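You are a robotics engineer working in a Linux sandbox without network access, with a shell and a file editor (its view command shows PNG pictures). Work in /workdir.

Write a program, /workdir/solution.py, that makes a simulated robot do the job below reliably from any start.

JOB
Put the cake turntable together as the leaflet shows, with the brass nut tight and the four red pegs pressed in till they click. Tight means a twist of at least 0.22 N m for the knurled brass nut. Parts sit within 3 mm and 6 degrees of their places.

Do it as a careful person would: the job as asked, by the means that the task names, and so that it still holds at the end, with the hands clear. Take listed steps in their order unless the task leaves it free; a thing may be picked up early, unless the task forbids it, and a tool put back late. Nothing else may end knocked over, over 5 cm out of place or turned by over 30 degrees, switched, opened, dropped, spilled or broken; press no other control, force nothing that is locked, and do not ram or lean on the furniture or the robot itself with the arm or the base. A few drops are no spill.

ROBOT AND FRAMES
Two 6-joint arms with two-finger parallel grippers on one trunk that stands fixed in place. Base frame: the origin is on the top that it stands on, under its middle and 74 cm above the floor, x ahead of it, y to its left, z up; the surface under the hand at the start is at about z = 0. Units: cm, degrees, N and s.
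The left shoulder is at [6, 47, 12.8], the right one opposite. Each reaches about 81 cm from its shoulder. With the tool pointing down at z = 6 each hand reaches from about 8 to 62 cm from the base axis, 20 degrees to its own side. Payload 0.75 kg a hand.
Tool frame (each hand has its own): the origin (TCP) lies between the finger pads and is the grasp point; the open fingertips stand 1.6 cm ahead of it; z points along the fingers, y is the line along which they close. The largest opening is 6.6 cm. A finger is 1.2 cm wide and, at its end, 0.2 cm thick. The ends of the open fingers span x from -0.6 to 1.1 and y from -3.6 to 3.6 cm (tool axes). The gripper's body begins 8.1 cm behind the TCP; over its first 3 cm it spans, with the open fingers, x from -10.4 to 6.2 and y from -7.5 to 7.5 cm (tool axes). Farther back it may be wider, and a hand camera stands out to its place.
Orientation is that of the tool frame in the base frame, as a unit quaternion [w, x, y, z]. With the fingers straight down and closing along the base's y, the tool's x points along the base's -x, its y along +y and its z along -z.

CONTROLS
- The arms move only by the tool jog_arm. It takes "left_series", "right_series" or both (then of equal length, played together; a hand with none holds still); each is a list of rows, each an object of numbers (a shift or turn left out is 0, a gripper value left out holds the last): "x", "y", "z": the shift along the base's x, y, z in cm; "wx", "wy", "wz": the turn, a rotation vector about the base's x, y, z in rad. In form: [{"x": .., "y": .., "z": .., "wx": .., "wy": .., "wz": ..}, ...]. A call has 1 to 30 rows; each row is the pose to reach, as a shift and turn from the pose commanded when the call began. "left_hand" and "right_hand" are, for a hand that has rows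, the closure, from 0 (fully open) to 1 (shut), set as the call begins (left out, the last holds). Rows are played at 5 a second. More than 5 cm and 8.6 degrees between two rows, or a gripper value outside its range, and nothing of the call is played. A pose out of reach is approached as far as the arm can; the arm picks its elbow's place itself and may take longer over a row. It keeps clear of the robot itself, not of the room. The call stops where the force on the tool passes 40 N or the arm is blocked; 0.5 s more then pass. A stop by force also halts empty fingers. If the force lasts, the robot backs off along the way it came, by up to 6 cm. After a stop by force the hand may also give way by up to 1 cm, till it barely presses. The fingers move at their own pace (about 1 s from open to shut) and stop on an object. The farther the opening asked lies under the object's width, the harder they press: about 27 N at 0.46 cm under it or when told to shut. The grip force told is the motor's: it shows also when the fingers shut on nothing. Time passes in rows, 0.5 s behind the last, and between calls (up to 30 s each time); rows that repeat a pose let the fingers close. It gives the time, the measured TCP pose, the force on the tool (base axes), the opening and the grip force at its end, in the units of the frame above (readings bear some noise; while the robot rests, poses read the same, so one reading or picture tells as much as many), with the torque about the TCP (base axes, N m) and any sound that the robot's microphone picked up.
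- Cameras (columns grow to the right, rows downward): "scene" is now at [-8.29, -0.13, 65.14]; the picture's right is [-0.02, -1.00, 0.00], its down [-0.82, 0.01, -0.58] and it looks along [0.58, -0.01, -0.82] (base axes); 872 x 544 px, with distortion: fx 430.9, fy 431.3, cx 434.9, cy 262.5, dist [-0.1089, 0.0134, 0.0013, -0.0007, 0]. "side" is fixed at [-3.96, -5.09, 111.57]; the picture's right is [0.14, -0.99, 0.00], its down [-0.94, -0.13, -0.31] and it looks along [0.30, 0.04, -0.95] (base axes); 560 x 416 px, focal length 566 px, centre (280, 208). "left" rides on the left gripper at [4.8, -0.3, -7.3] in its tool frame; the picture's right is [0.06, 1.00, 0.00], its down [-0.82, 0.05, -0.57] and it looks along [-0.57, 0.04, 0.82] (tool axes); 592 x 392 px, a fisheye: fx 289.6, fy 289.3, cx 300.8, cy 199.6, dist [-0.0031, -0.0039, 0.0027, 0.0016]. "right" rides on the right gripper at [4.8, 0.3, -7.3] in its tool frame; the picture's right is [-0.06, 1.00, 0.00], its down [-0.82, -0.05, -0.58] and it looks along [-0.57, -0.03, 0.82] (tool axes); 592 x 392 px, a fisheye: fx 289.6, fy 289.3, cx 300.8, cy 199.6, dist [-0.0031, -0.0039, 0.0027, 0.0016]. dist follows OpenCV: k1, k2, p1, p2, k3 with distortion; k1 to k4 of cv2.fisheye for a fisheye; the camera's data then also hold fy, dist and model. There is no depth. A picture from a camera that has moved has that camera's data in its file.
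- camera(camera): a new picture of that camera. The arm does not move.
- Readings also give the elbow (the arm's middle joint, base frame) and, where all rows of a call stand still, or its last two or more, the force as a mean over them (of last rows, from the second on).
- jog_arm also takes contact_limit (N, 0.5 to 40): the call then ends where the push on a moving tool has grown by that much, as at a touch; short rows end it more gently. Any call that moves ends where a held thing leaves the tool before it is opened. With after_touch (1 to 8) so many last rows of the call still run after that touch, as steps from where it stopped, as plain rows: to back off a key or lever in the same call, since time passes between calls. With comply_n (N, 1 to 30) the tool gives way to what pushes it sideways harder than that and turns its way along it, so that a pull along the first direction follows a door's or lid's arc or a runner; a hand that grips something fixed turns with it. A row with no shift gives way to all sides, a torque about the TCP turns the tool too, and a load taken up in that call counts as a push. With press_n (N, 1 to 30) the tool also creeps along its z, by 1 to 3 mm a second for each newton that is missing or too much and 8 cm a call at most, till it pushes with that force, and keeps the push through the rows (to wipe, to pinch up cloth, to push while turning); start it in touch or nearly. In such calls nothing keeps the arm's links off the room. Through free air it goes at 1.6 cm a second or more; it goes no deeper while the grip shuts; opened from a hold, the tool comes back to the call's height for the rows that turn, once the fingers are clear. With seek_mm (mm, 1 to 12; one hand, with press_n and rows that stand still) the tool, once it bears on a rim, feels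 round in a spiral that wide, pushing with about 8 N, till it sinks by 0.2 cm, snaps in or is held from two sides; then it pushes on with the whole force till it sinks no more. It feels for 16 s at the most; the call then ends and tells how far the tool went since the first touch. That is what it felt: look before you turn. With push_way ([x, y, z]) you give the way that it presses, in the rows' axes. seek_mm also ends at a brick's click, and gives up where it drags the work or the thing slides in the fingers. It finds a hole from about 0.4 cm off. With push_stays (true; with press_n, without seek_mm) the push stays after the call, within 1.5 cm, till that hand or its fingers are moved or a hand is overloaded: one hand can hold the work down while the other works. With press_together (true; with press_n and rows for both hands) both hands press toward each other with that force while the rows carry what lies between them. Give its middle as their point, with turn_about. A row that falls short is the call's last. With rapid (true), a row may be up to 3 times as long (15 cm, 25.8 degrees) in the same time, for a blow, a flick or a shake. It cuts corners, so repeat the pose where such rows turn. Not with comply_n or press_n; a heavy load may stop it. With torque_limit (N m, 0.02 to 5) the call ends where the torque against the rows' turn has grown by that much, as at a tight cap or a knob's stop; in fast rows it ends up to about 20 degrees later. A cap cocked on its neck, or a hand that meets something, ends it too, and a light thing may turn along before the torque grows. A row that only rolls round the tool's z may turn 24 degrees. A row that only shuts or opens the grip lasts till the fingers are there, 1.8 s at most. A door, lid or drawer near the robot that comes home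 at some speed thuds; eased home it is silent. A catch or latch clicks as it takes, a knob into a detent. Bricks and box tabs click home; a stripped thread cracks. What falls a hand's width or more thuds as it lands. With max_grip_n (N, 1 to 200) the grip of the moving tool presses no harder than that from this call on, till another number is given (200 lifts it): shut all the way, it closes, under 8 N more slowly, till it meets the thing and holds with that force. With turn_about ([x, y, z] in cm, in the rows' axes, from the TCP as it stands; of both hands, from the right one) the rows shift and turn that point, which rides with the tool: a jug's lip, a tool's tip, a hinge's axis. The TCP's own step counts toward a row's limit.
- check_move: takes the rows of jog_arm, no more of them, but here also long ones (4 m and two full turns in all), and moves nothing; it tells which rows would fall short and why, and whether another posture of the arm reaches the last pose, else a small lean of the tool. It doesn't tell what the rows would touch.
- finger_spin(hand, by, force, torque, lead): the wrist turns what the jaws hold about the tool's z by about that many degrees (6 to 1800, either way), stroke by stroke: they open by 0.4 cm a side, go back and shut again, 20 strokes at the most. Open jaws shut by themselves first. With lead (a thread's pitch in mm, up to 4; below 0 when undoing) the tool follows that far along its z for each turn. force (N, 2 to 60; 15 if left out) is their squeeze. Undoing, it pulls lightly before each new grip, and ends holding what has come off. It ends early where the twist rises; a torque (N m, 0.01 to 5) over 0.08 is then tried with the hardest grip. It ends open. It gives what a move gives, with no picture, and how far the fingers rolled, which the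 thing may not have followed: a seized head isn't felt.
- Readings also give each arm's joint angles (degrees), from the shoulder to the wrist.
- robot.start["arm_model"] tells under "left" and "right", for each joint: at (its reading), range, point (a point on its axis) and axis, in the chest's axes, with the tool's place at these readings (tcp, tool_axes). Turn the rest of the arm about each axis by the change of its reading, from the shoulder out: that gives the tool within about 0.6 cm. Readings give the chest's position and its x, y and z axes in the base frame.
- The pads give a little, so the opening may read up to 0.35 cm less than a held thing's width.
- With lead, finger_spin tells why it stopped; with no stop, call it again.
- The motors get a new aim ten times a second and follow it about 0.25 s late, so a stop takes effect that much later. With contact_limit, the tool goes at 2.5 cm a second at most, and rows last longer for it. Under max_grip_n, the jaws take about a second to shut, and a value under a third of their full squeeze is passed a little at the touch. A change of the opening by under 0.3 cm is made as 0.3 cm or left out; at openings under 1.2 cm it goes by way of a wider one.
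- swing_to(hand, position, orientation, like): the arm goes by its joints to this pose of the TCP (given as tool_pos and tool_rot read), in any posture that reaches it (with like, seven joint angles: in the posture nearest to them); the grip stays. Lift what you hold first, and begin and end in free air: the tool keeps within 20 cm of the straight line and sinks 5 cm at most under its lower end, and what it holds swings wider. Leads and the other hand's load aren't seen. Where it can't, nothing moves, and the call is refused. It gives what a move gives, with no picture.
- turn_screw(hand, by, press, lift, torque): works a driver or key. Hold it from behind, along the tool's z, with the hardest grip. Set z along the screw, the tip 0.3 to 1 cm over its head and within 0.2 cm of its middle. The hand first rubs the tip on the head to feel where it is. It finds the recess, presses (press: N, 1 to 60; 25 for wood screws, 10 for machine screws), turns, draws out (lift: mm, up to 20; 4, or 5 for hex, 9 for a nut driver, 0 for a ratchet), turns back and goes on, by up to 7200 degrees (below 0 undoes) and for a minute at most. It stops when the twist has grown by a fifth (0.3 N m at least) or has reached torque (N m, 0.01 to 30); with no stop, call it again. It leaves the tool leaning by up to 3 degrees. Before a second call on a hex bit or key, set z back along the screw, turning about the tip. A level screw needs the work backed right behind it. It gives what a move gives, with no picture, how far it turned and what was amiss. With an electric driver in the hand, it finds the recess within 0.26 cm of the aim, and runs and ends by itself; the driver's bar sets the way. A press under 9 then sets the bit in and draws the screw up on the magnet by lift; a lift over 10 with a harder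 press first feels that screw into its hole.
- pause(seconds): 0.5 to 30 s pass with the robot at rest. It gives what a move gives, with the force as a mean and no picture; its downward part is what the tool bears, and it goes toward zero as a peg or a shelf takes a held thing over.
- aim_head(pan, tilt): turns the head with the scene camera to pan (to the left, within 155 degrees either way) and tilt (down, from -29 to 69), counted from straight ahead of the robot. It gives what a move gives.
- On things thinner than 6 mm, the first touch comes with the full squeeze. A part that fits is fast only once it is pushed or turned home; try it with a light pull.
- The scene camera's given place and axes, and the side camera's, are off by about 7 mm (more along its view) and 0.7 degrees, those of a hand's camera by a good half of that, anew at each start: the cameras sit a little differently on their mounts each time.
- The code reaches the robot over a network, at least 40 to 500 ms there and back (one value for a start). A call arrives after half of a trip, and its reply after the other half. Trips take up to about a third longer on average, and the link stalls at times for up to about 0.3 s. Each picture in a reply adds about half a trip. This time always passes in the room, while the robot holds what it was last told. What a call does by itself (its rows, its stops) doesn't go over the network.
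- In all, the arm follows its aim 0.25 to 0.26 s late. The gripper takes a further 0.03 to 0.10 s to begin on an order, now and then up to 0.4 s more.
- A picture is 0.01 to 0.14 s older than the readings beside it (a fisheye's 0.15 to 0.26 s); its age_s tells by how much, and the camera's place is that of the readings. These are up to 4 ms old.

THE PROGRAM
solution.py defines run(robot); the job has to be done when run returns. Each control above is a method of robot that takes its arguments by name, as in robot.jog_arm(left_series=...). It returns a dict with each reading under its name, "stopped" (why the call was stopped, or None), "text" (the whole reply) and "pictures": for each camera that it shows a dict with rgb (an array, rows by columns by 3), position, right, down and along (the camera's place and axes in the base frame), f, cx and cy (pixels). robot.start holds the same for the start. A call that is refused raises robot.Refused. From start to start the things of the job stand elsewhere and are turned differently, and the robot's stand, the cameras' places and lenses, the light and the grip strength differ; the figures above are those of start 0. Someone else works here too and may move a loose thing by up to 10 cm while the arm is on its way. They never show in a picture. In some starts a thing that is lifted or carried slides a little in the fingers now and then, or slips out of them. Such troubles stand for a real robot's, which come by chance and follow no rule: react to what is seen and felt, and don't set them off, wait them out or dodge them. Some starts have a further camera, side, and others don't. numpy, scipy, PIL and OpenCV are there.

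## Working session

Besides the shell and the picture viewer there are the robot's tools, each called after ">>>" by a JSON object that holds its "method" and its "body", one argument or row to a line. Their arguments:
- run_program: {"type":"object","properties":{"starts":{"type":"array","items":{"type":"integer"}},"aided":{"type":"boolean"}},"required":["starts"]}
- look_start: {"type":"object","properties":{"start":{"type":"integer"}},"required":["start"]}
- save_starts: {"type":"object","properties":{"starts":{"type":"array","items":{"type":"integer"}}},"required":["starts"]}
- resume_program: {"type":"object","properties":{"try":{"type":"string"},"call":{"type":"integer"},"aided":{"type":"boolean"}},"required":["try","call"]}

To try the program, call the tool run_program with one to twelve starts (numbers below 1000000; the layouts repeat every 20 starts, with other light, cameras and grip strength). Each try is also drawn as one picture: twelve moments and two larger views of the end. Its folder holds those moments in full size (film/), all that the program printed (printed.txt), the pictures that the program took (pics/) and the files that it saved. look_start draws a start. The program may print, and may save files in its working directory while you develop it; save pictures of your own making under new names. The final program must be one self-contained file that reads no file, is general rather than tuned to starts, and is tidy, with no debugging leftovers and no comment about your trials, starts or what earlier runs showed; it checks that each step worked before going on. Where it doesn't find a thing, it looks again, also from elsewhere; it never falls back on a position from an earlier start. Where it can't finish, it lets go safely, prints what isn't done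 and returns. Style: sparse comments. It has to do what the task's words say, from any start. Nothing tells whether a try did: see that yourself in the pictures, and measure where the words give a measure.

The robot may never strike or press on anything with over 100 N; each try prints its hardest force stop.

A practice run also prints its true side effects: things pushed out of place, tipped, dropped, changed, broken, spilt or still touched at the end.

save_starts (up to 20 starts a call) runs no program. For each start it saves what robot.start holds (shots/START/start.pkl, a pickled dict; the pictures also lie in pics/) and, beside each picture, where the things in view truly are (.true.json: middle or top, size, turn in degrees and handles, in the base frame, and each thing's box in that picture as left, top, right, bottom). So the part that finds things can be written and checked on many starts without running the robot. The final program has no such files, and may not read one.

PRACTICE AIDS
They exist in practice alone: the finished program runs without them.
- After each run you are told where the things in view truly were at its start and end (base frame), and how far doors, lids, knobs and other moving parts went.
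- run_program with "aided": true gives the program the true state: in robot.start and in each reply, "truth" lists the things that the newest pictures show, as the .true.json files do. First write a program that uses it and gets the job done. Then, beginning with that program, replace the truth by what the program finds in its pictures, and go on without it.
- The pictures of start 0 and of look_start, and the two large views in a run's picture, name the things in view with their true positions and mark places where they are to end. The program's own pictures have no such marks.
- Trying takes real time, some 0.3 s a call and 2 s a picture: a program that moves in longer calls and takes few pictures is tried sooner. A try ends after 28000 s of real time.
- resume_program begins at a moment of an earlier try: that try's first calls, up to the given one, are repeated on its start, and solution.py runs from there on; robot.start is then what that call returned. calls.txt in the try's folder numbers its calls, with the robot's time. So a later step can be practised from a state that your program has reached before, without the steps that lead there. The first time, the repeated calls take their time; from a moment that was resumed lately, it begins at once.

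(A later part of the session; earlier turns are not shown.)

```bash
cd /workdir && head -62 runs/020_start5/printed.txt | cut -c1-200 | grep -v "stand\|miss"; ls runs/020_start5 | grep -c jpg
```

```text
[318 574s] right cover [39.71  6.83  7.7 ] rv[-0.1  0.2 10.1] 323 0.89 [-0.  -0.2 -0.1  2.4 -0.6 -1.4]
[318 574s] heading -85 2.5 9.67
[321 583s] left platter [41.38 33.27  3.97] rv[ 0.  -0.   0.9] 138 1.0 [ 0.   0.  -0.4  0.8  0.5 -0.9]
[323 586s] left platter [41.42 33.32  3.98] rv[-0.1  0.   1. ] 132 0.95 [-0.  -0.1 -0.4  0.9  0.4 -1. ]
[325 588s] left platter [41.52 33.39  4.  ] rv[-0.1  0.   1.4] 135 0.92 [ 0.  -0.2 -0.4  0.9  0.3 -1. ]
[326 591s] ===== platterpinch
[327 592s] width 1.89 [1.1 2.7 3.3]
[329 597s] lifted 0.84 [ -1.   -0.9 -10.7] [([41.9, 32.6, 16.6], -90.0, 0)]
[330 603s] ===== platterover
[331 603s] watched [-0.04 -0.51  9.88  0.87 -0.81 -1.01] 126 0.87 0.86 [([40.1, 5.6, 16.2], -82.0, 1)]
[333 606s] watched [ 0.03  0.15  5.8   0.37  0.12 -0.11] 156 0.86 0.86 [([40.1, 6.3, 12.1], -81.0, 0)]
[336 609s] watched [-0.11 -0.01  5.15  0.53  0.51  0.28] 162 0.88 0.86 [([39.9, 6.1, 11.5], -80.0, 1)]
[338 611s] watched [-0.02  0.03  5.1   0.76 -0.09  0.36] 161 0.87 0.86 [([40.0, 6.1, 11.4], -80.0, 0)]
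[338 611s] ===== platterdown
[340 614s] watched [-0.07 -0.03  3.74  1.43  0.44  0.62] 165 0.85 0.86 [([40.0, 6.1, 10.1], -80.0, 1)]
[346 629s] watched [-0.05 -0.07  3.61  0.48 -0.34  1.3 ] 176 0.83 2.64 [([40.0, 6.0, 9.9], -79.0, 0)]
[346 629s] ===== pegs
[355 647s] width 1.65 [-0.23  0.   -1.04] rv[ -67.4 -151.6    8.7] -47.56
[357 651s] held [-0.21  0.01 -1.05] rv[ -67.8 -152.5    8.2] 26 1.0
[357 651s] left platter [40.52  5.84 11.32] rv[ 0.1  0.  11.8] 72 0.96 [-0.   0.3 -0.7  0.8 -0.5 -1.1]
[357 651s] to go [-0.12 -0.12 -1.75]
[362 658s] settled [ 0.    0.09 -1.52]
[363 658s] held [-0.19  0.01 -1.06] rv[ -68.2 -153.4    7.5] 26 1.0
[363 658s] left platter [40.54  5.85 11.33] rv[-0.   0.  11.8] 70 0.97 [-0.   0.4 -0.7  0.8 -0.5 -1.1]
[363 658s] to go [ 0.1   0.08 -1.52]
[367 664s] settled [ 0.07 -0.04 -1.29]
[367 664s] ===== pegdown0
[368 666s] sunk 0.53 [-0.06  0.07 -0.53] [ 8.5 -7.6  5.6]
[370 668s] press 6 [-0.14  0.14 -0.5 ] [ 7.4 -6.9  9.3] [([43.8, 11.4, 12.1], -85.0, 2)]
[372 670s] press 10 [-0.29  0.25 -0.37] [ 5.5 -6.  11.6] [([43.9, 11.3, 12.0], -85.0, 2)]
   # 373 jog_arm None ['heard: snap']
[374 673s] press 15 [-0.37  0.36 -0.02] [ 4.7 -4.3 13.5] [([43.9, 11.2, 11.6], -85.0, 3)]
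[376 675s] press 20 [-0.57  0.54  0.09] [ 4.2 -3.7 22.8] [([44.1, 11.0, 11.6], -86.0, 2)]
[378 678s] press 25 [-0.91  0.82  0.1 ] [ 5.1 -4.1 26.2] [([44.4, 10.8, 11.6], -87.0, 3)]
[380 680s] press 30 [-0.99  0.86  0.12] [ 2.6 -3.4 35.7] [([44.5, 10.8, 11.6], -87.0, 3)]
[384 684s] left platter [40.41  5.66 11.32] rv[-0.   0.1 12.6] 61 0.89 [ 0.   0.4 -0.7  0.8 -0.5 -1.1]
[384 684s] [([43.5, 11.4, 11.6], -78.0, 0)] [([39.9, 5.9, 9.9], -78.0, 0)] [([40.0, 6.0, 5.7], -81.0, 0)]
[398 706s] width 1.65 [-0.21  0.   -0.86] rv[ -66.2 -150.5    8.8] -47.32
[400 710s] held [-0.24  0.01 -0.79] rv[ -66.7 -151.6    8. ] 28 1.0
[400 710s] left platter [40.56  5.82 11.31] rv[ 0.   0.1 13. ] 79 0.87 [ 0.   0.7 -0.9  1.5 -0.4 -1. ]
[400 710s] to go [ 0.22  0.14 -2.35]
[401 712s] settled [-0.    0.01 -1.3 ]
[402 712s] held [-0.19  0.02 -0.83] rv[ -67.4 -153.     7. ] 28 1.0
[402 712s] left platter [40.42  5.97 11.26] rv[-0.2 -0.3 12.2] 66 0.86 [ 0.   0.4 -0.7  1.2 -0.1 -1. ]
[402 712s] to go [ 0.15  0.08 -1.53]
[403 715s] settled [-0.03 -0.   -1.3 ]
[403 715s] ===== pegdown1
[404 717s] sunk 0.42 [-0.14  0.13 -0.42] [-4.9  5.   6.9]
[406 719s] press 6 [-0.15  0.15 -0.41] [-0.5  0.   9.2] [([34.4, 9.4, 12.0], -94.0, 2)]
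[408 721s] press 10 [-0.18  0.17 -0.37] [-0.5 -0.6 14.5] [([34.5, 9.4, 11.9], -94.0, 2)]
42
```

View /workdir/runs/020_start5/film.png

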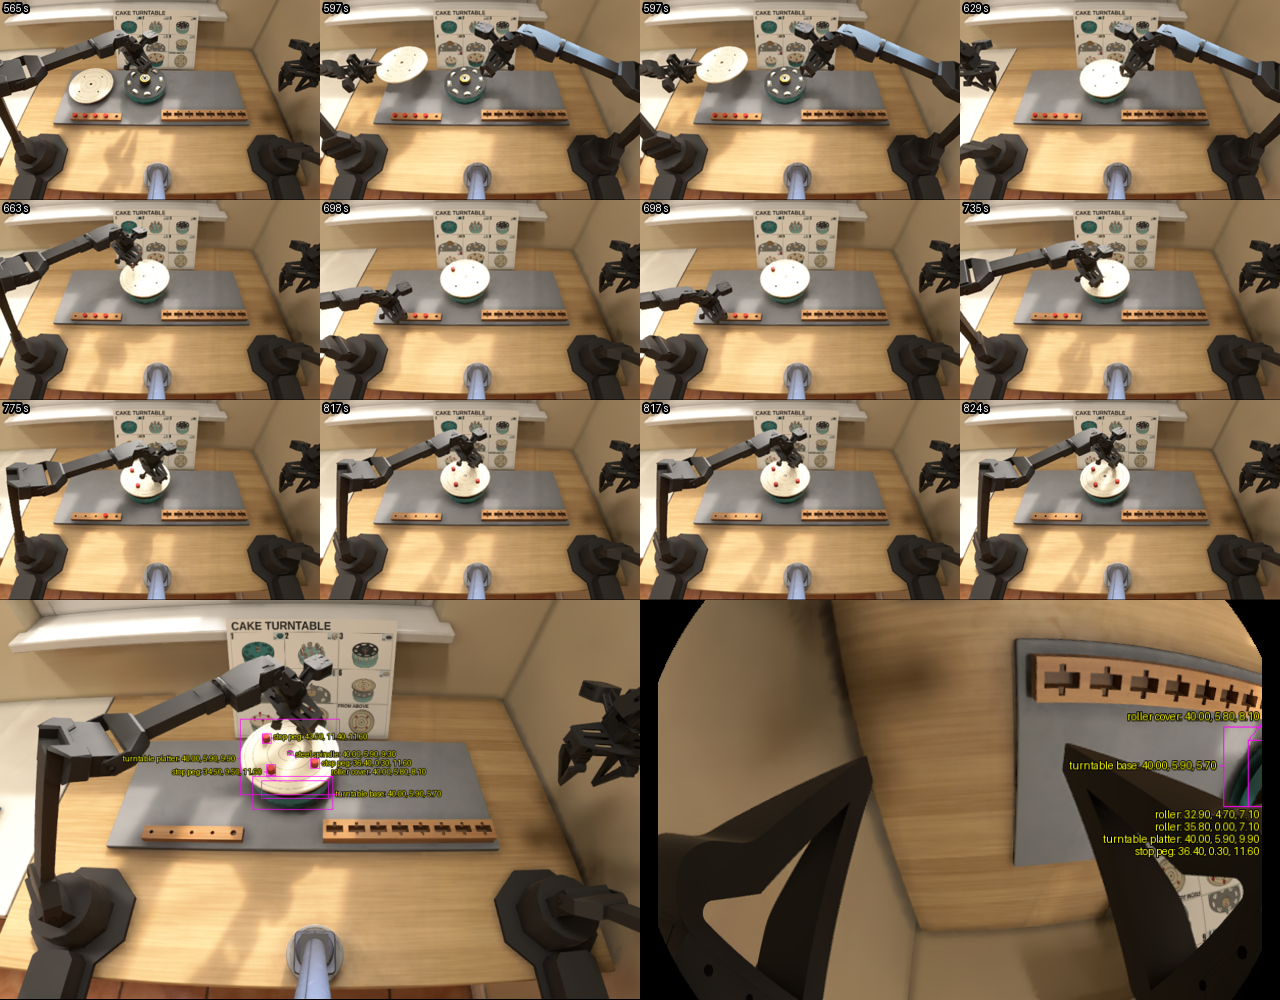

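```bash
cd /workdir; ls; wc -l src/*; cat build.py; cat dev.py
```

```text
an1.py
b1.py
b2.py
b3.py
base0.py
build.py
bundle.py
dev.py
kin.py
lib.py
m1.png
m2.png
mont.py
pics
runs
shots
solution.py
src
start0
t_pl.py
t_plan.py
t_scene.py
vis0.py
x1.py
x2.py
   85 src/a_geometry.py
  241 src/b_vision.py
  214 src/c_shapes.py
   47 src/d_survey.py
  327 src/e_arm.py
  569 src/f_job.py
 1483 total
"""build.py final            -> tidy solution.py
   build.py dev [x.py] [try_dir state_name]  -> practice solution.py (x.py may override STEPS/experiment)"""
import sys,glob,re,base64,zlib
src=''.join(open(f).read() for f in sorted(glob.glob('src/*.py')))
clean=''.join(l for l in src.splitlines(True) if not l.rstrip().endswith('#dev'))
open('lib.py','w').write(clean)
if sys.argv[1]=='final': open('solution.py','w').write(clean)
else:
    out=src+'\n\n'+open('dev.py').read()
    for a in sys.argv[2:]:
        if a.endswith('.py'): out+='\n\n'+open(a).read()
        elif a.endswith('.pkl'): out+='\n_STATE='+repr(base64.b64encode(zlib.compress(open(a,'rb').read())))+'\n'
    open('solution.py','w').write(out)
import pickle as _pk,base64 as _b64,zlib as _zl,traceback as _tb,re as _re
np.set_printoptions(precision=2,suppress=True,linewidth=200)
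_LOG=[];_FITS=[];_JOB=[None];_STATEOF=lambda:{k:copy.copy(getattr(_JOB[0],k)) for k in('in_rack','in_base','in_stand','in_platter','done')};_STATE=None
class _Spy:
    def __init__(s,robot): s._r=robot; s.start=robot.start; s.Refused=robot.Refused; s.n=0; s.truth=robot.start.get('truth'); s.t=0; s.pictures=0
    def __getattr__(s,name):
        f=getattr(s._r,name)
        def call(**kw):
            r=f(**kw); s.n+=1; s.pictures+=name=='camera'
            if r.get('truth') is not None: s.truth=r['truth']
            s.t=r.get('time',s.t)
            _LOG.append(dict(n=s.n,name=name,kw=kw,r={k:v for k,v in r.items() if k not in('pictures',)}))
            extra=[l for l in r['text'].split('\n') if l and not l.startswith(('left','right','chest','head','time','taken','stops so far'))]
            if extra or r['stopped']: print('   #',s.n,name,r['stopped'],extra)
            return r
        return call
_SPY=[None]
def say(*a): print(f'[{_SPY[0].n} {_SPY[0].t:.0f}s]',*[round(float(x),2) if isinstance(x,(float,np.floating)) else x for x in a])
def show(p): return f'{p[:3,3]} rv{np.degrees(rotvec(p[:3,:3])).round(1)}'
def off(a,b): return difference(a,b)*[1,1,1,57.3,57.3,57.3]
def truth(word,near=None,within=3):
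    t=[(x['centre'],x['yaw'],x['tilt']) for x in (_SPY[0].truth or []) if word in x['name']]
    return [x for x in t if near is None or length(np.array(x[0][:2])-near[:2])<within]
def snap(view,name,*pairs):
    im=cv2.resize(np.clip(255*(view.rgb/255)**.8,0,255).astype(np.uint8)[:,:,::-1],None,fx=2,fy=2,interpolation=cv2.INTER_CUBIC)
    for shape,pose in pairs:
        pts,tg,n,found=view.matches(shape,pose,2.5);px=view.project(pts)
        for p,t,f in zip(px,tg,found): cv2.circle(im,tuple(((p+.5)*2).astype(int)),2,(255,0,255) if f and length(p-t)<1 else (0,0,255),-1)
    _FITS.append(dict(n=_SPY[0].n,name=name,number=getattr(view,'number',None),camera=view.pose,hand=getattr(view,'hand',None),poses=[p for _,p in pairs],blind=cv2.imencode('.png',(view.blind>.5).astype(np.uint8))[1],state=_STATEOF()))
    cv2.putText(im,f'{_SPY[0].n} {name}',(8,30),0,1,(0,255,0),2)
    cv2.imwrite(f'v{_SPY[0].n:04d}_{name}.jpg',im,[1,85])
def _plain(o,skip): return {k:v for k,v in vars(o).items() if k not in skip}
def checkpoint(job,name):
    st=dict(n=_SPY[0].n,job=_plain(job,('robot','left','right','arms')),
            arms=[dict(_plain(a,('robot','rays','reply','chain')),chain=vars(a.chain)) for a in job.arms],lens=job.lens_for_dev)
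    _pk.dump(st,open(f's{_SPY[0].n:04d}_{name}.pkl','wb'));say('=====',name)
def _restore(spy):
    st=_pk.loads(_zl.decompress(_b64.b64decode(_STATE)));spy.n=st['n']
    job=Job.__new__(Job);vars(job).update(st['job']);job.robot=spy;arms=[]
    for d,lens in zip(st['arms'],st['lens']):
        a=Arm.__new__(Arm);c=Chain.__new__(Chain);vars(c).update(d['chain']);vars(a).update(d);a.chain=c;a.robot=spy;a.reply=spy.start
        v=View.__new__(View);v.centre,v.focal,shape=lens;v.blind=np.zeros(shape);a.rays=v.rays();arms.append(a)
    job.left,job.right=job.arms=tuple(arms)
    return job
def experiment(job): job.assemble()
def run(robot):
    spy=_Spy(robot);_SPY[0]=spy
    try:
        if _STATE: job=_restore(spy)
        else:
            job=Job(spy);job.lens_for_dev=[(v.centre,v.focal,v.blind.shape) for v in (View(robot.start['pictures'][s]) for s in('left','right'))]
        _JOB[0]=job;experiment(job)
    except Exception: print(_tb.format_exc()[-1200:])
    finally: _pk.dump(_LOG,open('log.pkl','wb'));_pk.dump(_FITS,open('fits.pkl','wb'))
```

```bash
cd /workdir; cat src/f_job.py
```

```text
# Height of the fingertips at which a hand passes over everything.
CLEAR = 13.5
# The twist read at the wrist when the nut counts as tight, in N m; the wrist's friction is part of it.
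TIGHT = .43


class Job:
    def __init__(self, robot):
        self.robot = robot
        self.left, self.right = self.arms = Arm(robot, 'left'), Arm(robot, 'right')
        self.scene = {}
        self.in_rack, self.in_base = set(range(8)), set()
        self.in_stand, self.in_platter = set(range(5)), set()
        self.done = []
        self.clear = CLEAR
        self.heights = {'base': BASE_TOP, 'rack': RACK_TOP, 'stand': STAND_TOP, 'cover': MAT + COVER_PLATE,
                        'nut': MAT + NUT, 'platter': MAT + PLATTER}

    def shape(self, name):
        if name == 'cover' and name in self.done:
            return lambda eye: covered_shape(eye, 'nut' in self.done, 'spindle' in self.done)
        return {'base': lambda eye: base_shape(eye, self.in_base), 'rack': lambda eye: rack_shape(eye, self.in_rack),
                'stand': lambda eye: stand_shape(eye, self.in_stand), 'cover': cover_shape, 'nut': nut_shape,
                'platter': lambda eye: platter_shape(eye, self.in_platter)}[name]

    def park(self, *arms):
        for arm in arms or self.arms:
            home = frame((24, .96 * arm.chain.shoulder[1], 22), DOWN)
            if gap(arm.pose, home) > 4:
                arm.travel(home, self.clear + 3)

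    def survey(self, *names):
        self.park()
        view = View(self.robot.camera(camera='scene')['pictures']['scene'])
        for name in names:
            fit = find_in_scene(view, name, self.shape(name), self.heights[name])
            say('scene', name, show(fit.pose), fit.seen, fit.share)  #dev
            if not fit.good(.6):
                raise Failed(f'the {name} is not to be seen')
            self.scene[name] = fit.pose
            for arm in self.arms:
                arm.seen.pop(name, None)

    def where(self, arm, name):
        """A thing's pose as this arm knows it."""
        pose = arm.seen.get(name)
        if pose is None:
            pose = shifted(self.scene[name], 0 if arm.scene_shift is None else arm.scene_shift)
        return upright((*pose[:2, 3], self.heights[name]), yaw_of(pose))

    def spot(self, arm, name, view=None):
        """Measures a thing with a hand's camera; None if it is not where it should be."""
        view = view or arm.look()
        guess, fresh = self.where(arm, name), name not in arm.seen
        fit = arm.measure(view, self.shape(name), guess, 2.2 if fresh else .8)
        if not fit.good():
            fit = arm.measure(view, self.shape(name), guess, 4, (-8, 0, 8))
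        say(arm.side, name, show(fit.pose), fit.seen, fit.share, np.degrees(arm.offsets).round(1))  #dev
        snap(view, name, (self.shape(name), fit.pose))  #dev
        if not fit.good():
            return None
        if fresh and gap(fit.pose, guess) < 3:
            for other in self.arms:
                if other is arm or other.scene_shift is None:
                    other.scene_shift = (fit.pose - self.scene[name])[:3, 3] * [1, 1, 0]
        arm.seen[name] = fit.pose
        return fit.pose

    def approach(self, arm, name, grasp, heights, opening, tolerance=(.12, .15, 2)):
        """Comes down to a grasp on a thing in steps, looking at each; gives the last view."""
        level = 0
        for _ in range(len(heights) + 8):
            pose = arm.seen[name] if level else self.where(arm, name)
            goal = arm.within_reach(shifted(grasp(pose), heights[level] * Z))
            if level:
                arm.move(goal, step=1.2, opening=opening)
                say('miss', off(goal, arm.pose))  #dev
            else:
                arm.travel(goal, self.clear, opening=FULL_OPENING)
            if not heights[level]:
                arm.settle(goal, tolerance)
            view = arm.look()
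            found = self.spot(arm, name, view)
            if found is None:
                self.survey(name)
                level = 0
            elif gap(found, pose) > (.3 if not heights[level] else 2.5):
                level = max(level - 1, 0)
            elif level == len(heights) - 1:
                return view
            else:
                level += 1
        raise Failed(f'the hand could not be brought to the {name}')

    def prepare(self):
        self.robot.aim_head(pan=0, tilt=55)
        self.park()
        for arm in self.arms:
            arm.calibrate()
            say(show(inverse(arm.told_mount) @ arm.mount))  #dev
        self.survey(*self.heights)

    def relocate(self, arm, name, pose):
        """Notes that an arm has brought a thing to a new place."""
        self.scene[name] = shifted(pose, -arm.scene_shift)
        for other in self.arms:
            other.seen.pop(name, None)
        arm.seen[name] = pose

    def obstacles(self, arm):
        """Upright cylinders around all things, by name: x, y, radius, top."""
        def at(pose, radius, top):
            return (*pose[:2, 3], radius, top)

        base, rack, stand = (self.where(arm, name) for name in ('cover' if 'cover' in self.done else 'base', 'rack', 'stand'))
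        things = {'base': [at(base, BASE_RADIUS, BASE_TOP + 1.3), at(base, HUB_RADIUS, BASE_TOP + SPINDLE_TOP)],
                  'rack': [at(rack @ rack_slot(k), 2.4, RACK_TOP + 1.3 * (k in self.in_rack)) for k in np.arange(0, 7.1, .5)],
                  'stand': [at(stand @ frame(y * Y), 1.7, STAND_TOP) for y in np.arange(-10, 10.1, 2)]
                  + [at(stand @ stand_slot(k), PEG_RADIUS, STAND_TOP + stand_slot(k)[2, 3]) for k in self.in_stand]}
        for name, radius in (('cover', BASE_RADIUS), ('nut', NUT_RADIUS), ('platter', PLATTER_RADIUS)):
            if name not in self.done:
                things[name] = [at(self.where(arm, name), radius, self.heights[name])]
        if 'platter' in self.done:
            things['base'].append(at(base, PLATTER_RADIUS, PLATTER_TOP + PEG_HEAD))
        return things

    def room(self, things, hand, opening):
        """How far a hand stays from the nearest of some obstacles."""
        points, things = carry(hand, hand_points(opening))[:, None], np.vstack(list(things.values()))
        return float(np.maximum(length(points[..., :2] - things[:, :2]) - things[:, 2], points[..., 2] - things[:, 3]).min())

    def plan_slide(self):
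        """The arm and shift that bring the base where both arms reach it; an arm is strong only along itself."""
        here, things = self.where(self.left, 'base')[:3, 3], self.obstacles(self.left)
        things = np.vstack([circles for name, circles in things.items() if name != 'base'])

        def crowding(spots):
            room = length(spots[:, None, :2] - things[:, :2]) - things[:, 2] - BASE_RADIUS
            return np.maximum(1.7 - room.min(1), 0) ** 2

        def cost(spots):
            left, right = (length((spots - arm.chain.shoulder)[:, :2]) for arm in self.arms)
            return np.maximum(abs(left - 52) - 1.8, 0) ** 2 + .25 * np.maximum(right - 62, 0) ** 2 + 3 * crowding(spots)

        best = (cost(here[None])[0] - 1.5, None, None)
        for arm, skew, sign in itertools.product(self.arms, (-12, -6, 0, 6, 12), SIDES):
            shifts = np.arange(1, 12, .25)[:, None] * (turn(Z, arm.heading(here) + skew) @ X * sign)
            costs = cost(here + shifts) + 5 * np.maximum.accumulate(crowding(here + shifts) - crowding(here[None]) > 1)
            costs += .03 * length(shifts) + .01 * abs(skew)
            if costs.min() < best[0]:
                best = (costs.min(), arm, shifts[costs.argmin()])
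        return best[1:]

    def place_base(self):
        for _ in range(5):
            self.watch(self.left, 'base')
            arm, shift = self.plan_slide()
            if arm is None:
                return
            here = self.where(arm, 'base')[:3, 3]
            far = max((here, here + shift), key=lambda place: length(place - arm.chain.shoulder))
            for skew in (55, 45, 30, 0):
                heading = arm.heading(here) - np.sign(arm.chain.shoulder[1]) * skew
                lean = arm.lean_for(far + 2 * Z, heading, 15, 35, 6)
                if lean and arm.reaches(leaning(far + 2 * Z, heading, lean), 3):
                    break
            if not lean:
                raise Failed('the base is out of reach')
            self.park(self.other(arm))
            self.approach(arm, 'base', lambda base: leaning(carry(base, .8 * Z), heading, lean) @ frame(-lean / 90 * X),
                          (6, 3, 0), 5.5, (.25, .3, 3))
            if gap(self.where(arm, 'base'), frame(here)) < 2.5:
                start = arm.pose
                arm.grip(0)
                say('drag', arm.side, shift, heading, lean, arm.opening)  #dev
                arm.haul(shift)
                arm.seen['base'] = shifted(arm.seen['base'], (arm.pose - start)[:3, 3] * [1, 1, 0])
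                arm.grip(FULL_OPENING)
            arm.move(shifted(arm.pose, 5 * Z))
            if self.spot(arm, 'base') is None:
                self.survey('base')
            else:
                self.relocate(arm, 'base', arm.seen['base'])
        raise Failed('the base could not be brought within reach')

    def other(self, arm):
        return self.right if arm is self.left else self.left

    def watch(self, arm, name):
        """Sets a hand where its camera overlooks a thing."""
        def vantage(pose):
            heading = arm.heading(pose[:3, 3])
            return leaning(pose[:3, 3] + turn(Z, heading) @ (-12, 0, 14), heading, 30)

        if gap(self.other(arm).pose, self.where(arm, name)) < 22:
            self.park(self.other(arm))
        self.approach(arm, name, vantage, (1,), FULL_OPENING)

    def aim(self, arm, part, held, name, home, hover, tolerance=.06):
        """Carries a part over its place on a thing and lines it up; gives the hand's final pose and the part's hold."""
        arm.travel(arm.within_reach(shifted(home(self.where(arm, name), held), (hover + 2) * Z)), self.clear + 1)
        for step in range(4):
            view = arm.look()
            fit = arm.inspect(view, part.shape, held, part.shift, (.6, .2, .6))
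            say('held', show(fit.pose), fit.seen, fit.share)  #dev
            snap(view, 'held', (part.shape, view.hand @ fit.pose))  #dev
            held = fit.pose
            view.hide(view.hand @ held, *part.hulls)
            goal = home(self.spot(arm, name, view), held)
            miss = carry(goal, held[:3, 3]) - carry(view.hand, held[:3, 3])
            say('to go', miss)  #dev
            if not step:
                arm.move(shifted(goal, hover * Z), step=1)
            arm.settle(shifted(goal, hover * Z), (tolerance, .3, 1.5), held[:3, 3], 4)
            say('settled', carry(goal, held[:3, 3]) - carry(arm.pose, held[:3, 3]))  #dev
            if step and length(miss[:2]) < .25:
                break
        return goal, held

    def insert(self, arm, goal, point, depth, force=5):
        """Lowers a part that meets its hole's rim depth above its place, feeling for the hole if it has to."""
        first = max(depth - 1.0, 0)
        above = arm.sink(shifted(goal, first * Z), point, .25) + first
        say('insert', depth, above, carry(goal, point) - carry(arm.pose, point), arm.force)  #dev
        if above > depth - .3:
            arm.press(force, seek_mm=4)
        elif first:
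            arm.sink(shifted(goal, -.2 * Z), point)
        say('inserted', carry(goal, point) - carry(arm.pose, point), arm.force)  #dev
        return float((carry(arm.pose, point) - carry(goal, point))[2])

    def roller_grasp(self, arm, seat):
        """Heading and lean with which an arm reaches a roller's seat, or None."""
        natural = arm.heading(seat[:3, 3])
        heading = natural + wrap(yaw_of(seat) + 90 - natural, 180)
        lean = arm.lean_for(seat[:3, 3] + 3.6 * Z, heading, 10)
        return lean and (heading, lean)

    def pick_roller(self, arm, slot):
        heading, lean = self.roller_grasp(arm, self.where(arm, 'rack') @ rack_slot(slot))

        def grasp(rack):
            square = heading + wrap(yaw_of(rack) + 90 - heading, 180)
            return leaning((rack @ rack_slot(slot))[:3, 3], square, lean) @ frame((0, 0, -.6 - lean / 130))

        view = self.approach(arm, 'rack', grasp, (7, 2.5, 0), 3.0)
        seat = arm.seen['rack'] @ rack_slot(slot)
        fit = view.refine(lambda eye: roller_shape(eye, True), seat, (.15, .15, .1, .5, .5, 3))
        say('roller', off(fit.pose, seat), fit.seen, fit.share)  #dev
        snap(view, 'inrack', (lambda eye: roller_shape(eye, True), fit.pose))  #dev
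        held = frame(carry(inverse(view.hand), fit.pose[:3, 3]) * [1, 0, 1], turn(Z, 90))
        width = arm.grip(0)
        arm.move(shifted(arm.pose, 3 * Z), step=1)
        say('width', width, arm.opening, held[:3, 3])  #dev
        self.in_rack.discard(slot)
        return held

    def seat_roller(self, arm, k, held):
        heading, lean = self.roller_grasp(arm, self.where(arm, 'base') @ pocket(k))

        def home(base, held):
            square = heading + wrap(yaw_of(base @ pocket(k)) + 90 - heading, 180)
            return leaning((base @ pocket(k))[:3, 3], square, lean) @ frame(-held[:3, 3])

        goal, held = self.aim(arm, ROLLER_PART, held, 'base', home, 2.5)
        above = arm.sink(goal, held[:3, 3])
        say('down', above, carry(goal, held[:3, 3]) - carry(arm.pose, held[:3, 3]), arm.force)  #dev
        arm.grip(3)
        arm.move(arm.within_reach(shifted(arm.pose, 3.5 * Z)), step=1.5)
        self.in_base.add(k)
        view = arm.look()
        seat = self.spot(arm, 'base', view) @ pocket(k)
        fit = view.search(lambda eye: roller_shape(eye, True), seat, (.3, .3, .6), (.2, .2, .5, 3, 3, 4))
        say('seated', off(fit.pose, seat), fit.seen, fit.share, truth('roller', seat[:3, 3]))  #dev
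        snap(view, 'seated', (lambda eye: roller_shape(eye, True), fit.pose))  #dev

    def fit_rollers(self):
        while len(self.in_base) < 8:
            empty = [k for k in range(8) if k not in self.in_base]
            seats = {k: self.where(self.right, 'base') @ pocket(k) for k in empty}
            far = [k for k in empty if (self.roller_grasp(self.right, seats[k]) or (0, 90))[1] > 25]
            arm, other = self.arms if far else self.arms[::-1]
            k = max(far or empty, key=lambda k: length(seats[k][:3, 3] - arm.chain.shoulder))
            checkpoint(self, f'roller{k}'); say(arm.side, far)  #dev
            self.park(other)
            self.seat_roller(arm, k, self.pick_roller(arm, min(self.in_rack)))

    def shared(self, arm, name):
        """A thing's pose for this arm, with the turn that the other hand has seen."""
        return frame(self.where(arm, name)[:3, 3], self.other(arm).seen[name][:3, :3])

    def watched(self, arm, name, shape, holds, span):
        """How a disc sits in a hand, as the other hand's camera sees it above a thing."""
        watcher = self.other(arm)
        view, hand = watcher.look(), watcher.seen[name] @ inverse(self.shared(arm, name)) @ arm.pose
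        view.hide(hand, *hand_hulls(arm.opening))
        fit = best_of(view.search(shape, hand @ held, span, (2, 2, 2, 5, 5, 5)) for held in holds)
        snap(view, 'watched', (shape, fit.pose))  #dev
        say('watched', off(fit.pose, watcher.seen[name]), fit.seen, fit.share, arm.opening, truth('platter' if name == 'cover' else 'cover'))  #dev
        return inverse(hand) @ fit.pose

    def line_up(self, arm, name, shape, holds, home, hover):
        """Brings a held disc over its place on a thing; gives the hand's final pose and the disc's hold."""
        for step in range(7):
            held = self.watched(arm, name, shape, holds, (.5, .5, .5) if step else (2, 2, 1.2))
            holds, goal = [held], home(self.shared(arm, name), held)
            miss = difference(shifted(goal, hover * Z) @ held, arm.pose @ held)
            if length(miss[:2]) < .08 + .015 * step and abs(miss[2]) < .4 and np.degrees(length(miss[3:])) < 2:
                break
            if miss[2] < -2:
                arm.move(shifted(goal, (hover + .8) * Z), step=1)
            else:
                arm.settle(shifted(goal, hover * Z), (.05, .3, 1.5), held[:3, 3], 2)
        return goal, held

    def fit_cover(self):
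        arm = self.right
        self.park(self.left)
        base, cover = self.where(arm, 'base'), self.where(arm, 'cover')
        heading = arm.heading(base[:3, 3])
        lean = arm.lean_for(base[:3, 3] + 5 * Z, heading, 10)
        natural = arm.heading(cover[:3, 3])
        first = natural + wrap(heading + yaw_of(cover) - yaw_of(base) - natural, 45)
        view = self.approach(arm, 'cover', lambda pose: leaning(carry(pose, (.15 + lean / 115) * Z), first, lean) @ frame(-.15 * X),
                             (6, 2.5, 0), FULL_OPENING)
        held = inverse(view.hand) @ arm.seen['cover']
        held[1, 3] = 0
        arm.grip(0)
        arm.move(shifted(arm.pose, 2 * Z), step=.8)
        say('width', arm.opening, show(held))  #dev
        self.watch(self.left, 'base')
        yaw = 45 * round((yaw_of(arm.pose @ held) + heading - first - yaw_of(base)) / 45)

        def home(base, held):
            return base @ upright(COVER_PLATE * Z, yaw) @ inverse(held)

        arm.travel(shifted(home(base, held), (POST + 1.8) * Z), self.clear, step=2.5)
        goal, held = self.line_up(arm, 'base', lambda eye: cover_shape(eye, ANY), [held], home, POST + .6)
        checkpoint(self, 'coverdown')  #dev
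        self.insert(arm, goal, held[:3, 3], POST)
        arm.relax()
        arm.grip(FULL_OPENING)
        arm.move(arm.within_reach(shifted(arm.pose, 5 * Z)), step=1.5)
        self.done.append('cover')
        self.heights['cover'] = BASE_TOP + COVER_PLATE
        self.relocate(self.left, 'cover', self.left.seen['base'])
        self.park(arm)
        self.spot(self.left, 'cover')
        say(truth('cover'), truth('base'))  #dev

    def free_heading(self, arm, name, grasp, opening):
        """The heading nearest to the arm's own at which the hand has room around a thing."""
        pose = self.where(arm, name or 'stand')
        things = {other: circles for other, circles in self.obstacles(arm).items() if other != name}
        natural = arm.heading(pose[:3, 3])
        return natural + max(range(-105, 106, 15), key=lambda skew: min(self.room(things, grasp(pose, natural + skew), opening), 1.5)
                             - abs(skew) / 200 - 9 * (not arm.reaches(shifted(grasp(pose, natural + skew), 3 * Z))))

    def standing(self, place, heading, lean, held):
        """The hand's pose in which a held part stands upright at a place."""
        rotation = leaning(place, heading, lean)[:3, :3]
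        return frame(place, spin(np.cross(rotation @ held[:3, 2], Z)) @ rotation) @ frame(-held[:3, 3])

    def fit_nut(self):
        arm = self.left
        self.park(self.right)

        def grasp(nut, heading):
            return leaning(carry(nut, (.2 - NUT) * Z), heading, 0) @ frame(.25 * X)

        first = self.free_heading(arm, 'nut', grasp, 5.8)
        view = self.approach(arm, 'nut', lambda nut: grasp(nut, first), (9, 3, 0), 5.8, (.1, .15, 1))
        held = inverse(view.hand) @ arm.seen['nut']
        held[1, 3] = 0
        arm.grip(0)
        arm.move(shifted(arm.pose, 2 * Z), step=1)
        say('width', arm.opening, show(held), first)  #dev
        heading = arm.heading(self.where(arm, 'cover')[:3, 3])
        depth = POST - COVER_PLATE - HUB
        goal, held = self.aim(arm, NUT_PART, held, 'cover',
                              lambda cover, held: leaning(carry(cover, (HUB + NUT) * Z), heading, 0) @ frame(-held[:3, 3]), depth + .6)
        self.kept = goal, held  #dev
        checkpoint(self, 'nutdown')  #dev
        say('sunk', arm.sink(shifted(goal, -.1 * Z), held[:3, 3], .25), arm.force)  #dev
        self.screw_nut(arm, arm.pose @ held)

    def nut_on_post(self, arm, guess):
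        """The nut's pose, and how far it is above its seat."""
        view = arm.look()
        fit = arm.inspect(view, nut_face, inverse(view.hand) @ upright(guess[:3, 3]), (.6, .6, .6, .5, .5, .1), (1, 1, .6))
        snap(view, 'nuttop', (nut_face, view.hand @ fit.pose))  #dev
        view.hide(view.hand @ fit.pose, cylinder(HUB_RADIUS + .1, -POST - .5, .2))
        cover = self.spot(arm, 'cover', view)
        nut = view.hand @ fit.pose
        say('nut', (nut - cover)[:3, 3], fit.seen, fit.share, truth('nut'), truth('base'))  #dev
        return nut, nut[2, 3] - cover[2, 3] - HUB - NUT

    def screw_nut(self, arm, nut):
        high = 1.0
        for _ in range(10):
            tight = not arm.roll(160, 10 if high > .33 else 3, torque_limit=.15) and arm.tighten(TIGHT)
            say('stroke', np.degrees(arm.joints[5]), arm.opening, arm.twist, arm.force)  #dev
            arm.grip(FULL_OPENING)
            if tight:
                break
            arm.roll(-160, 20)
            nut, high = self.nut_on_post(arm, nut)
            tips = carry(nut, -min(1.0, high + NUT - .35) * Z)
            arm.settle(leaning(tips, yaw_of(arm.pose) + 180, 0) @ frame(.27 * X), (.08, .12, 1.2), tries=4)
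            arm.grip(0)
            arm.sink(shifted(arm.pose, -.4 * Z), np.zeros(3))
        nut, high = self.nut_on_post(arm, nut)
        arm.move(shifted(arm.pose, 4 * Z), step=1.5)
        self.done.append('nut')
        self.relocate(arm, 'cover', arm.seen['cover'])

    def pick_upright(self, arm, part, slot, lean, depth):
        """Takes the spindle or a peg from the stand, with the fingertips a depth below its top."""
        opening = part.width + 1.5

        def grasp(stand, heading):
            return leaning(carry(stand @ stand_slot(slot), -depth * Z), heading, lean) @ frame(-.1 * X)

        self.in_stand.discard(slot)
        heading = self.free_heading(arm, None, lambda stand, heading: grasp(stand, heading), opening)
        self.in_stand.add(slot)
        view = self.approach(arm, 'stand', lambda stand: grasp(stand, heading), (7, 2.5, 0), opening)
        seat = upright((arm.seen['stand'] @ stand_slot(slot))[:3, 3])
        held = inverse(view.hand) @ seat
        held[1, 3] = 0
        arm.grip(0)
        arm.move(shifted(arm.pose, 3 * Z), step=.8)
        say('width', arm.opening, show(held), heading)  #dev
        self.in_stand.discard(slot)
        return held

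    def fit_spindle(self):
        arm = self.left
        centre = self.where(arm, 'cover')[:3, 3]
        heading = arm.heading(centre)
        lean = arm.lean_for(centre + 7 * Z, heading, 15)
        held = self.pick_upright(arm, SPINDLE_PART, 0, lean, .9)
        depth = SPINDLE - SPINDLE_TOP + POST
        goal, held = self.aim(arm, SPINDLE_PART, held, 'cover',
                              lambda cover, held: self.standing(carry(cover, (SPINDLE_TOP - COVER_PLATE) * Z), heading, lean, held),
                              depth + .6, .04)
        self.kept = goal, held  #dev
        checkpoint(self, 'spindledown')  #dev
        self.insert(arm, goal, carry(held, -SPINDLE * Z), depth)
        arm.relax()
        arm.grip(3)
        arm.move(shifted(arm.pose, 3 * Z), step=1.5)
        self.done.append('spindle')
        self.spot(arm, 'cover')
        say(truth('spindle'), truth('base'))  #dev

    def rim_grasp(self, centre, heading, pitch):
        """The hand with one finger above and one below the platter's rim."""
        return leaning(centre + turn(Z, heading) @ (-8, 0, -.15), heading, 90 - pitch) @ upright((0, 0, 0), 90)

    def fit_platter(self):
        arm, watcher = self.arms
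        self.park(arm)
        self.watch(watcher, 'cover')
        platter, cover = self.where(arm, 'platter'), self.where(arm, 'cover')
        swing = wrap(yaw_of(cover) - yaw_of(platter), 45)
        things = self.obstacles(arm)
        del things['platter']

        def merit(heading):
            pick = self.rim_grasp(platter[:3, 3], heading, 30)
            place = self.rim_grasp(np.r_[cover[:2, 3], PLATTER_TOP], heading + swing, 0)
            rooms = self.room(things, pick, 4), self.room({'': things['stand'] + things['rack']}, place, 3)
            return min(*rooms, 2.5) - abs(heading + 85) / 100 - 9 * (not (arm.reaches(pick) and arm.reaches(place)))

        heading = max(range(-125, -44, 10), key=merit)
        say('heading', heading, merit(heading), swing)  #dev
        self.approach(arm, 'platter', lambda pose: self.rim_grasp(pose[:3, 3], heading, 30) @ frame(-4 * Z), (8, 3, 0), 4, (.2, .15, 1.5))
        platter = arm.seen['platter']
        grasp = self.rim_grasp(platter[:3, 3], heading, 30)
        arm.move(grasp, step=1)
        arm.settle(grasp, (.15, .2, 2), tries=3)
        checkpoint(self, 'platterpinch')  #dev
        arm.grip(0)
        say('width', arm.opening, arm.force)  #dev
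        arm.move(*[self.rim_grasp(platter[:3, 3] + up * Z, heading, pitch) for up, pitch in ((8, 0), (14, -6))], step=1)
        arm.look()  #dev
        say('lifted', arm.opening, arm.force, truth('platter'))  #dev
        level = inverse(self.rim_grasp(np.zeros(3), heading, 0)) @ upright(turn(Z, heading) @ (.45, 0, .3), yaw_of(platter))
        holds = [frame(rotation=turn(X, droop)) @ level for droop in (8, 3, 13)]
        yaw = 45 * round((yaw_of(platter) + swing - yaw_of(cover)) / 45)

        def home(cover, held):
            seat = cover @ upright((PLATTER_TOP - self.heights['cover']) * Z, yaw)
            hand = seat @ inverse(held)
            excess = max(np.degrees(np.arcsin(hand[2, 2])) - 6, 0)
            return frame(seat[:3, 3], turn(unit(np.cross(Z, hand[:3, 2])), excess) @ seat[:3, :3]) @ inverse(held)

        arm.travel(shifted(home(cover, holds[0]), 7 * Z), self.clear, step=1.6)
        checkpoint(self, 'platterover')  #dev
        goal, held = self.line_up(arm, 'cover', platter_shape, holds, home, 1.5)
        self.kept = goal, held  #dev
        checkpoint(self, 'platterdown')  #dev
        seat, lying = carry(goal, held[:3, 3]), held
        for wobble in np.vstack([np.zeros((2, 3)), .15 * radials(6)]):
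            arm.sink(shifted(goal, wobble - .15 * Z), held[:3, 3], .25)
            lying = self.watched(arm, 'cover', platter_shape, [lying], (.5, .5, .8))
            miss = seat - carry(arm.pose, lying[:3, 3])
            if miss[2] > -.3:
                break
            goal = shifted(goal, (seat - carry(goal, lying[:3, 3])) * [1, 1, 0])
        platter = arm.pose @ lying
        arm.relax()
        arm.grip(2.6)
        arm.move(arm.pose @ frame(-5 * Z), step=1)
        self.done.append('platter')
        self.heights['platter'], self.clear = PLATTER_TOP, CLEAR + 2.5
        self.relocate(arm, 'platter', platter)
        self.park(arm)
        self.watched(arm, 'cover', platter_shape, [inverse(arm.pose) @ platter], (.5, .5, .8))

    def fit_peg(self, k):
        arm = self.left
        hole = (self.where(arm, 'platter') @ peg_hole(k))[:3, 3]
        heading = arm.heading(hole)
        lean = arm.lean_for(hole + 4 * Z, heading, 15)
        held = self.pick_upright(arm, PEG_PART, max(self.in_stand), lean, .95)
        goal, held = self.aim(arm, PEG_PART, held, 'platter',
                              lambda platter, held: self.standing(carry(platter @ peg_hole(k), PEG_HEAD * Z), heading, lean, held),
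                              PEG - PEG_HEAD + .6, .04)
        self.kept = goal, held  #dev
        checkpoint(self, f'pegdown{k}')  #dev
        point = carry(held, -PEG * Z)
        say('sunk', arm.sink(goal, point, .25), carry(goal, point) - carry(arm.pose, point), arm.force)  #dev
        for force in (6, 10, 15, 20, 25, 30):
            arm.press(force, 5)
            arm.look()  #dev
            say('press', force, carry(goal, point) - carry(arm.pose, point), arm.force, truth('peg', hole, 2))  #dev
            if 'click' in arm.reply['text']:
                break
        arm.relax()
        arm.grip(3.3)
        arm.move(arm.within_reach(shifted(arm.pose, 3 * Z)), step=1.5)
        self.in_platter.add(k)
        self.spot(arm, 'platter')
        say(truth('peg', hole, 2), truth('platter'), truth('base'))  #dev

    def fit_pegs(self):
        self.park(self.right)
        for k in range(4):
            self.fit_peg(k)

    def assemble(self):
        self.prepare()
        self.place_base()
        self.fit_rollers()
        checkpoint(self, 'cover')  #dev
        self.fit_cover()
        checkpoint(self, 'nut')  #dev
        self.fit_nut()
        checkpoint(self, 'spindle')  #dev
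        self.fit_spindle()
        checkpoint(self, 'platter')  #dev
        self.fit_platter()
        checkpoint(self, 'pegs')  #dev
        self.fit_pegs()
        self.park()
```

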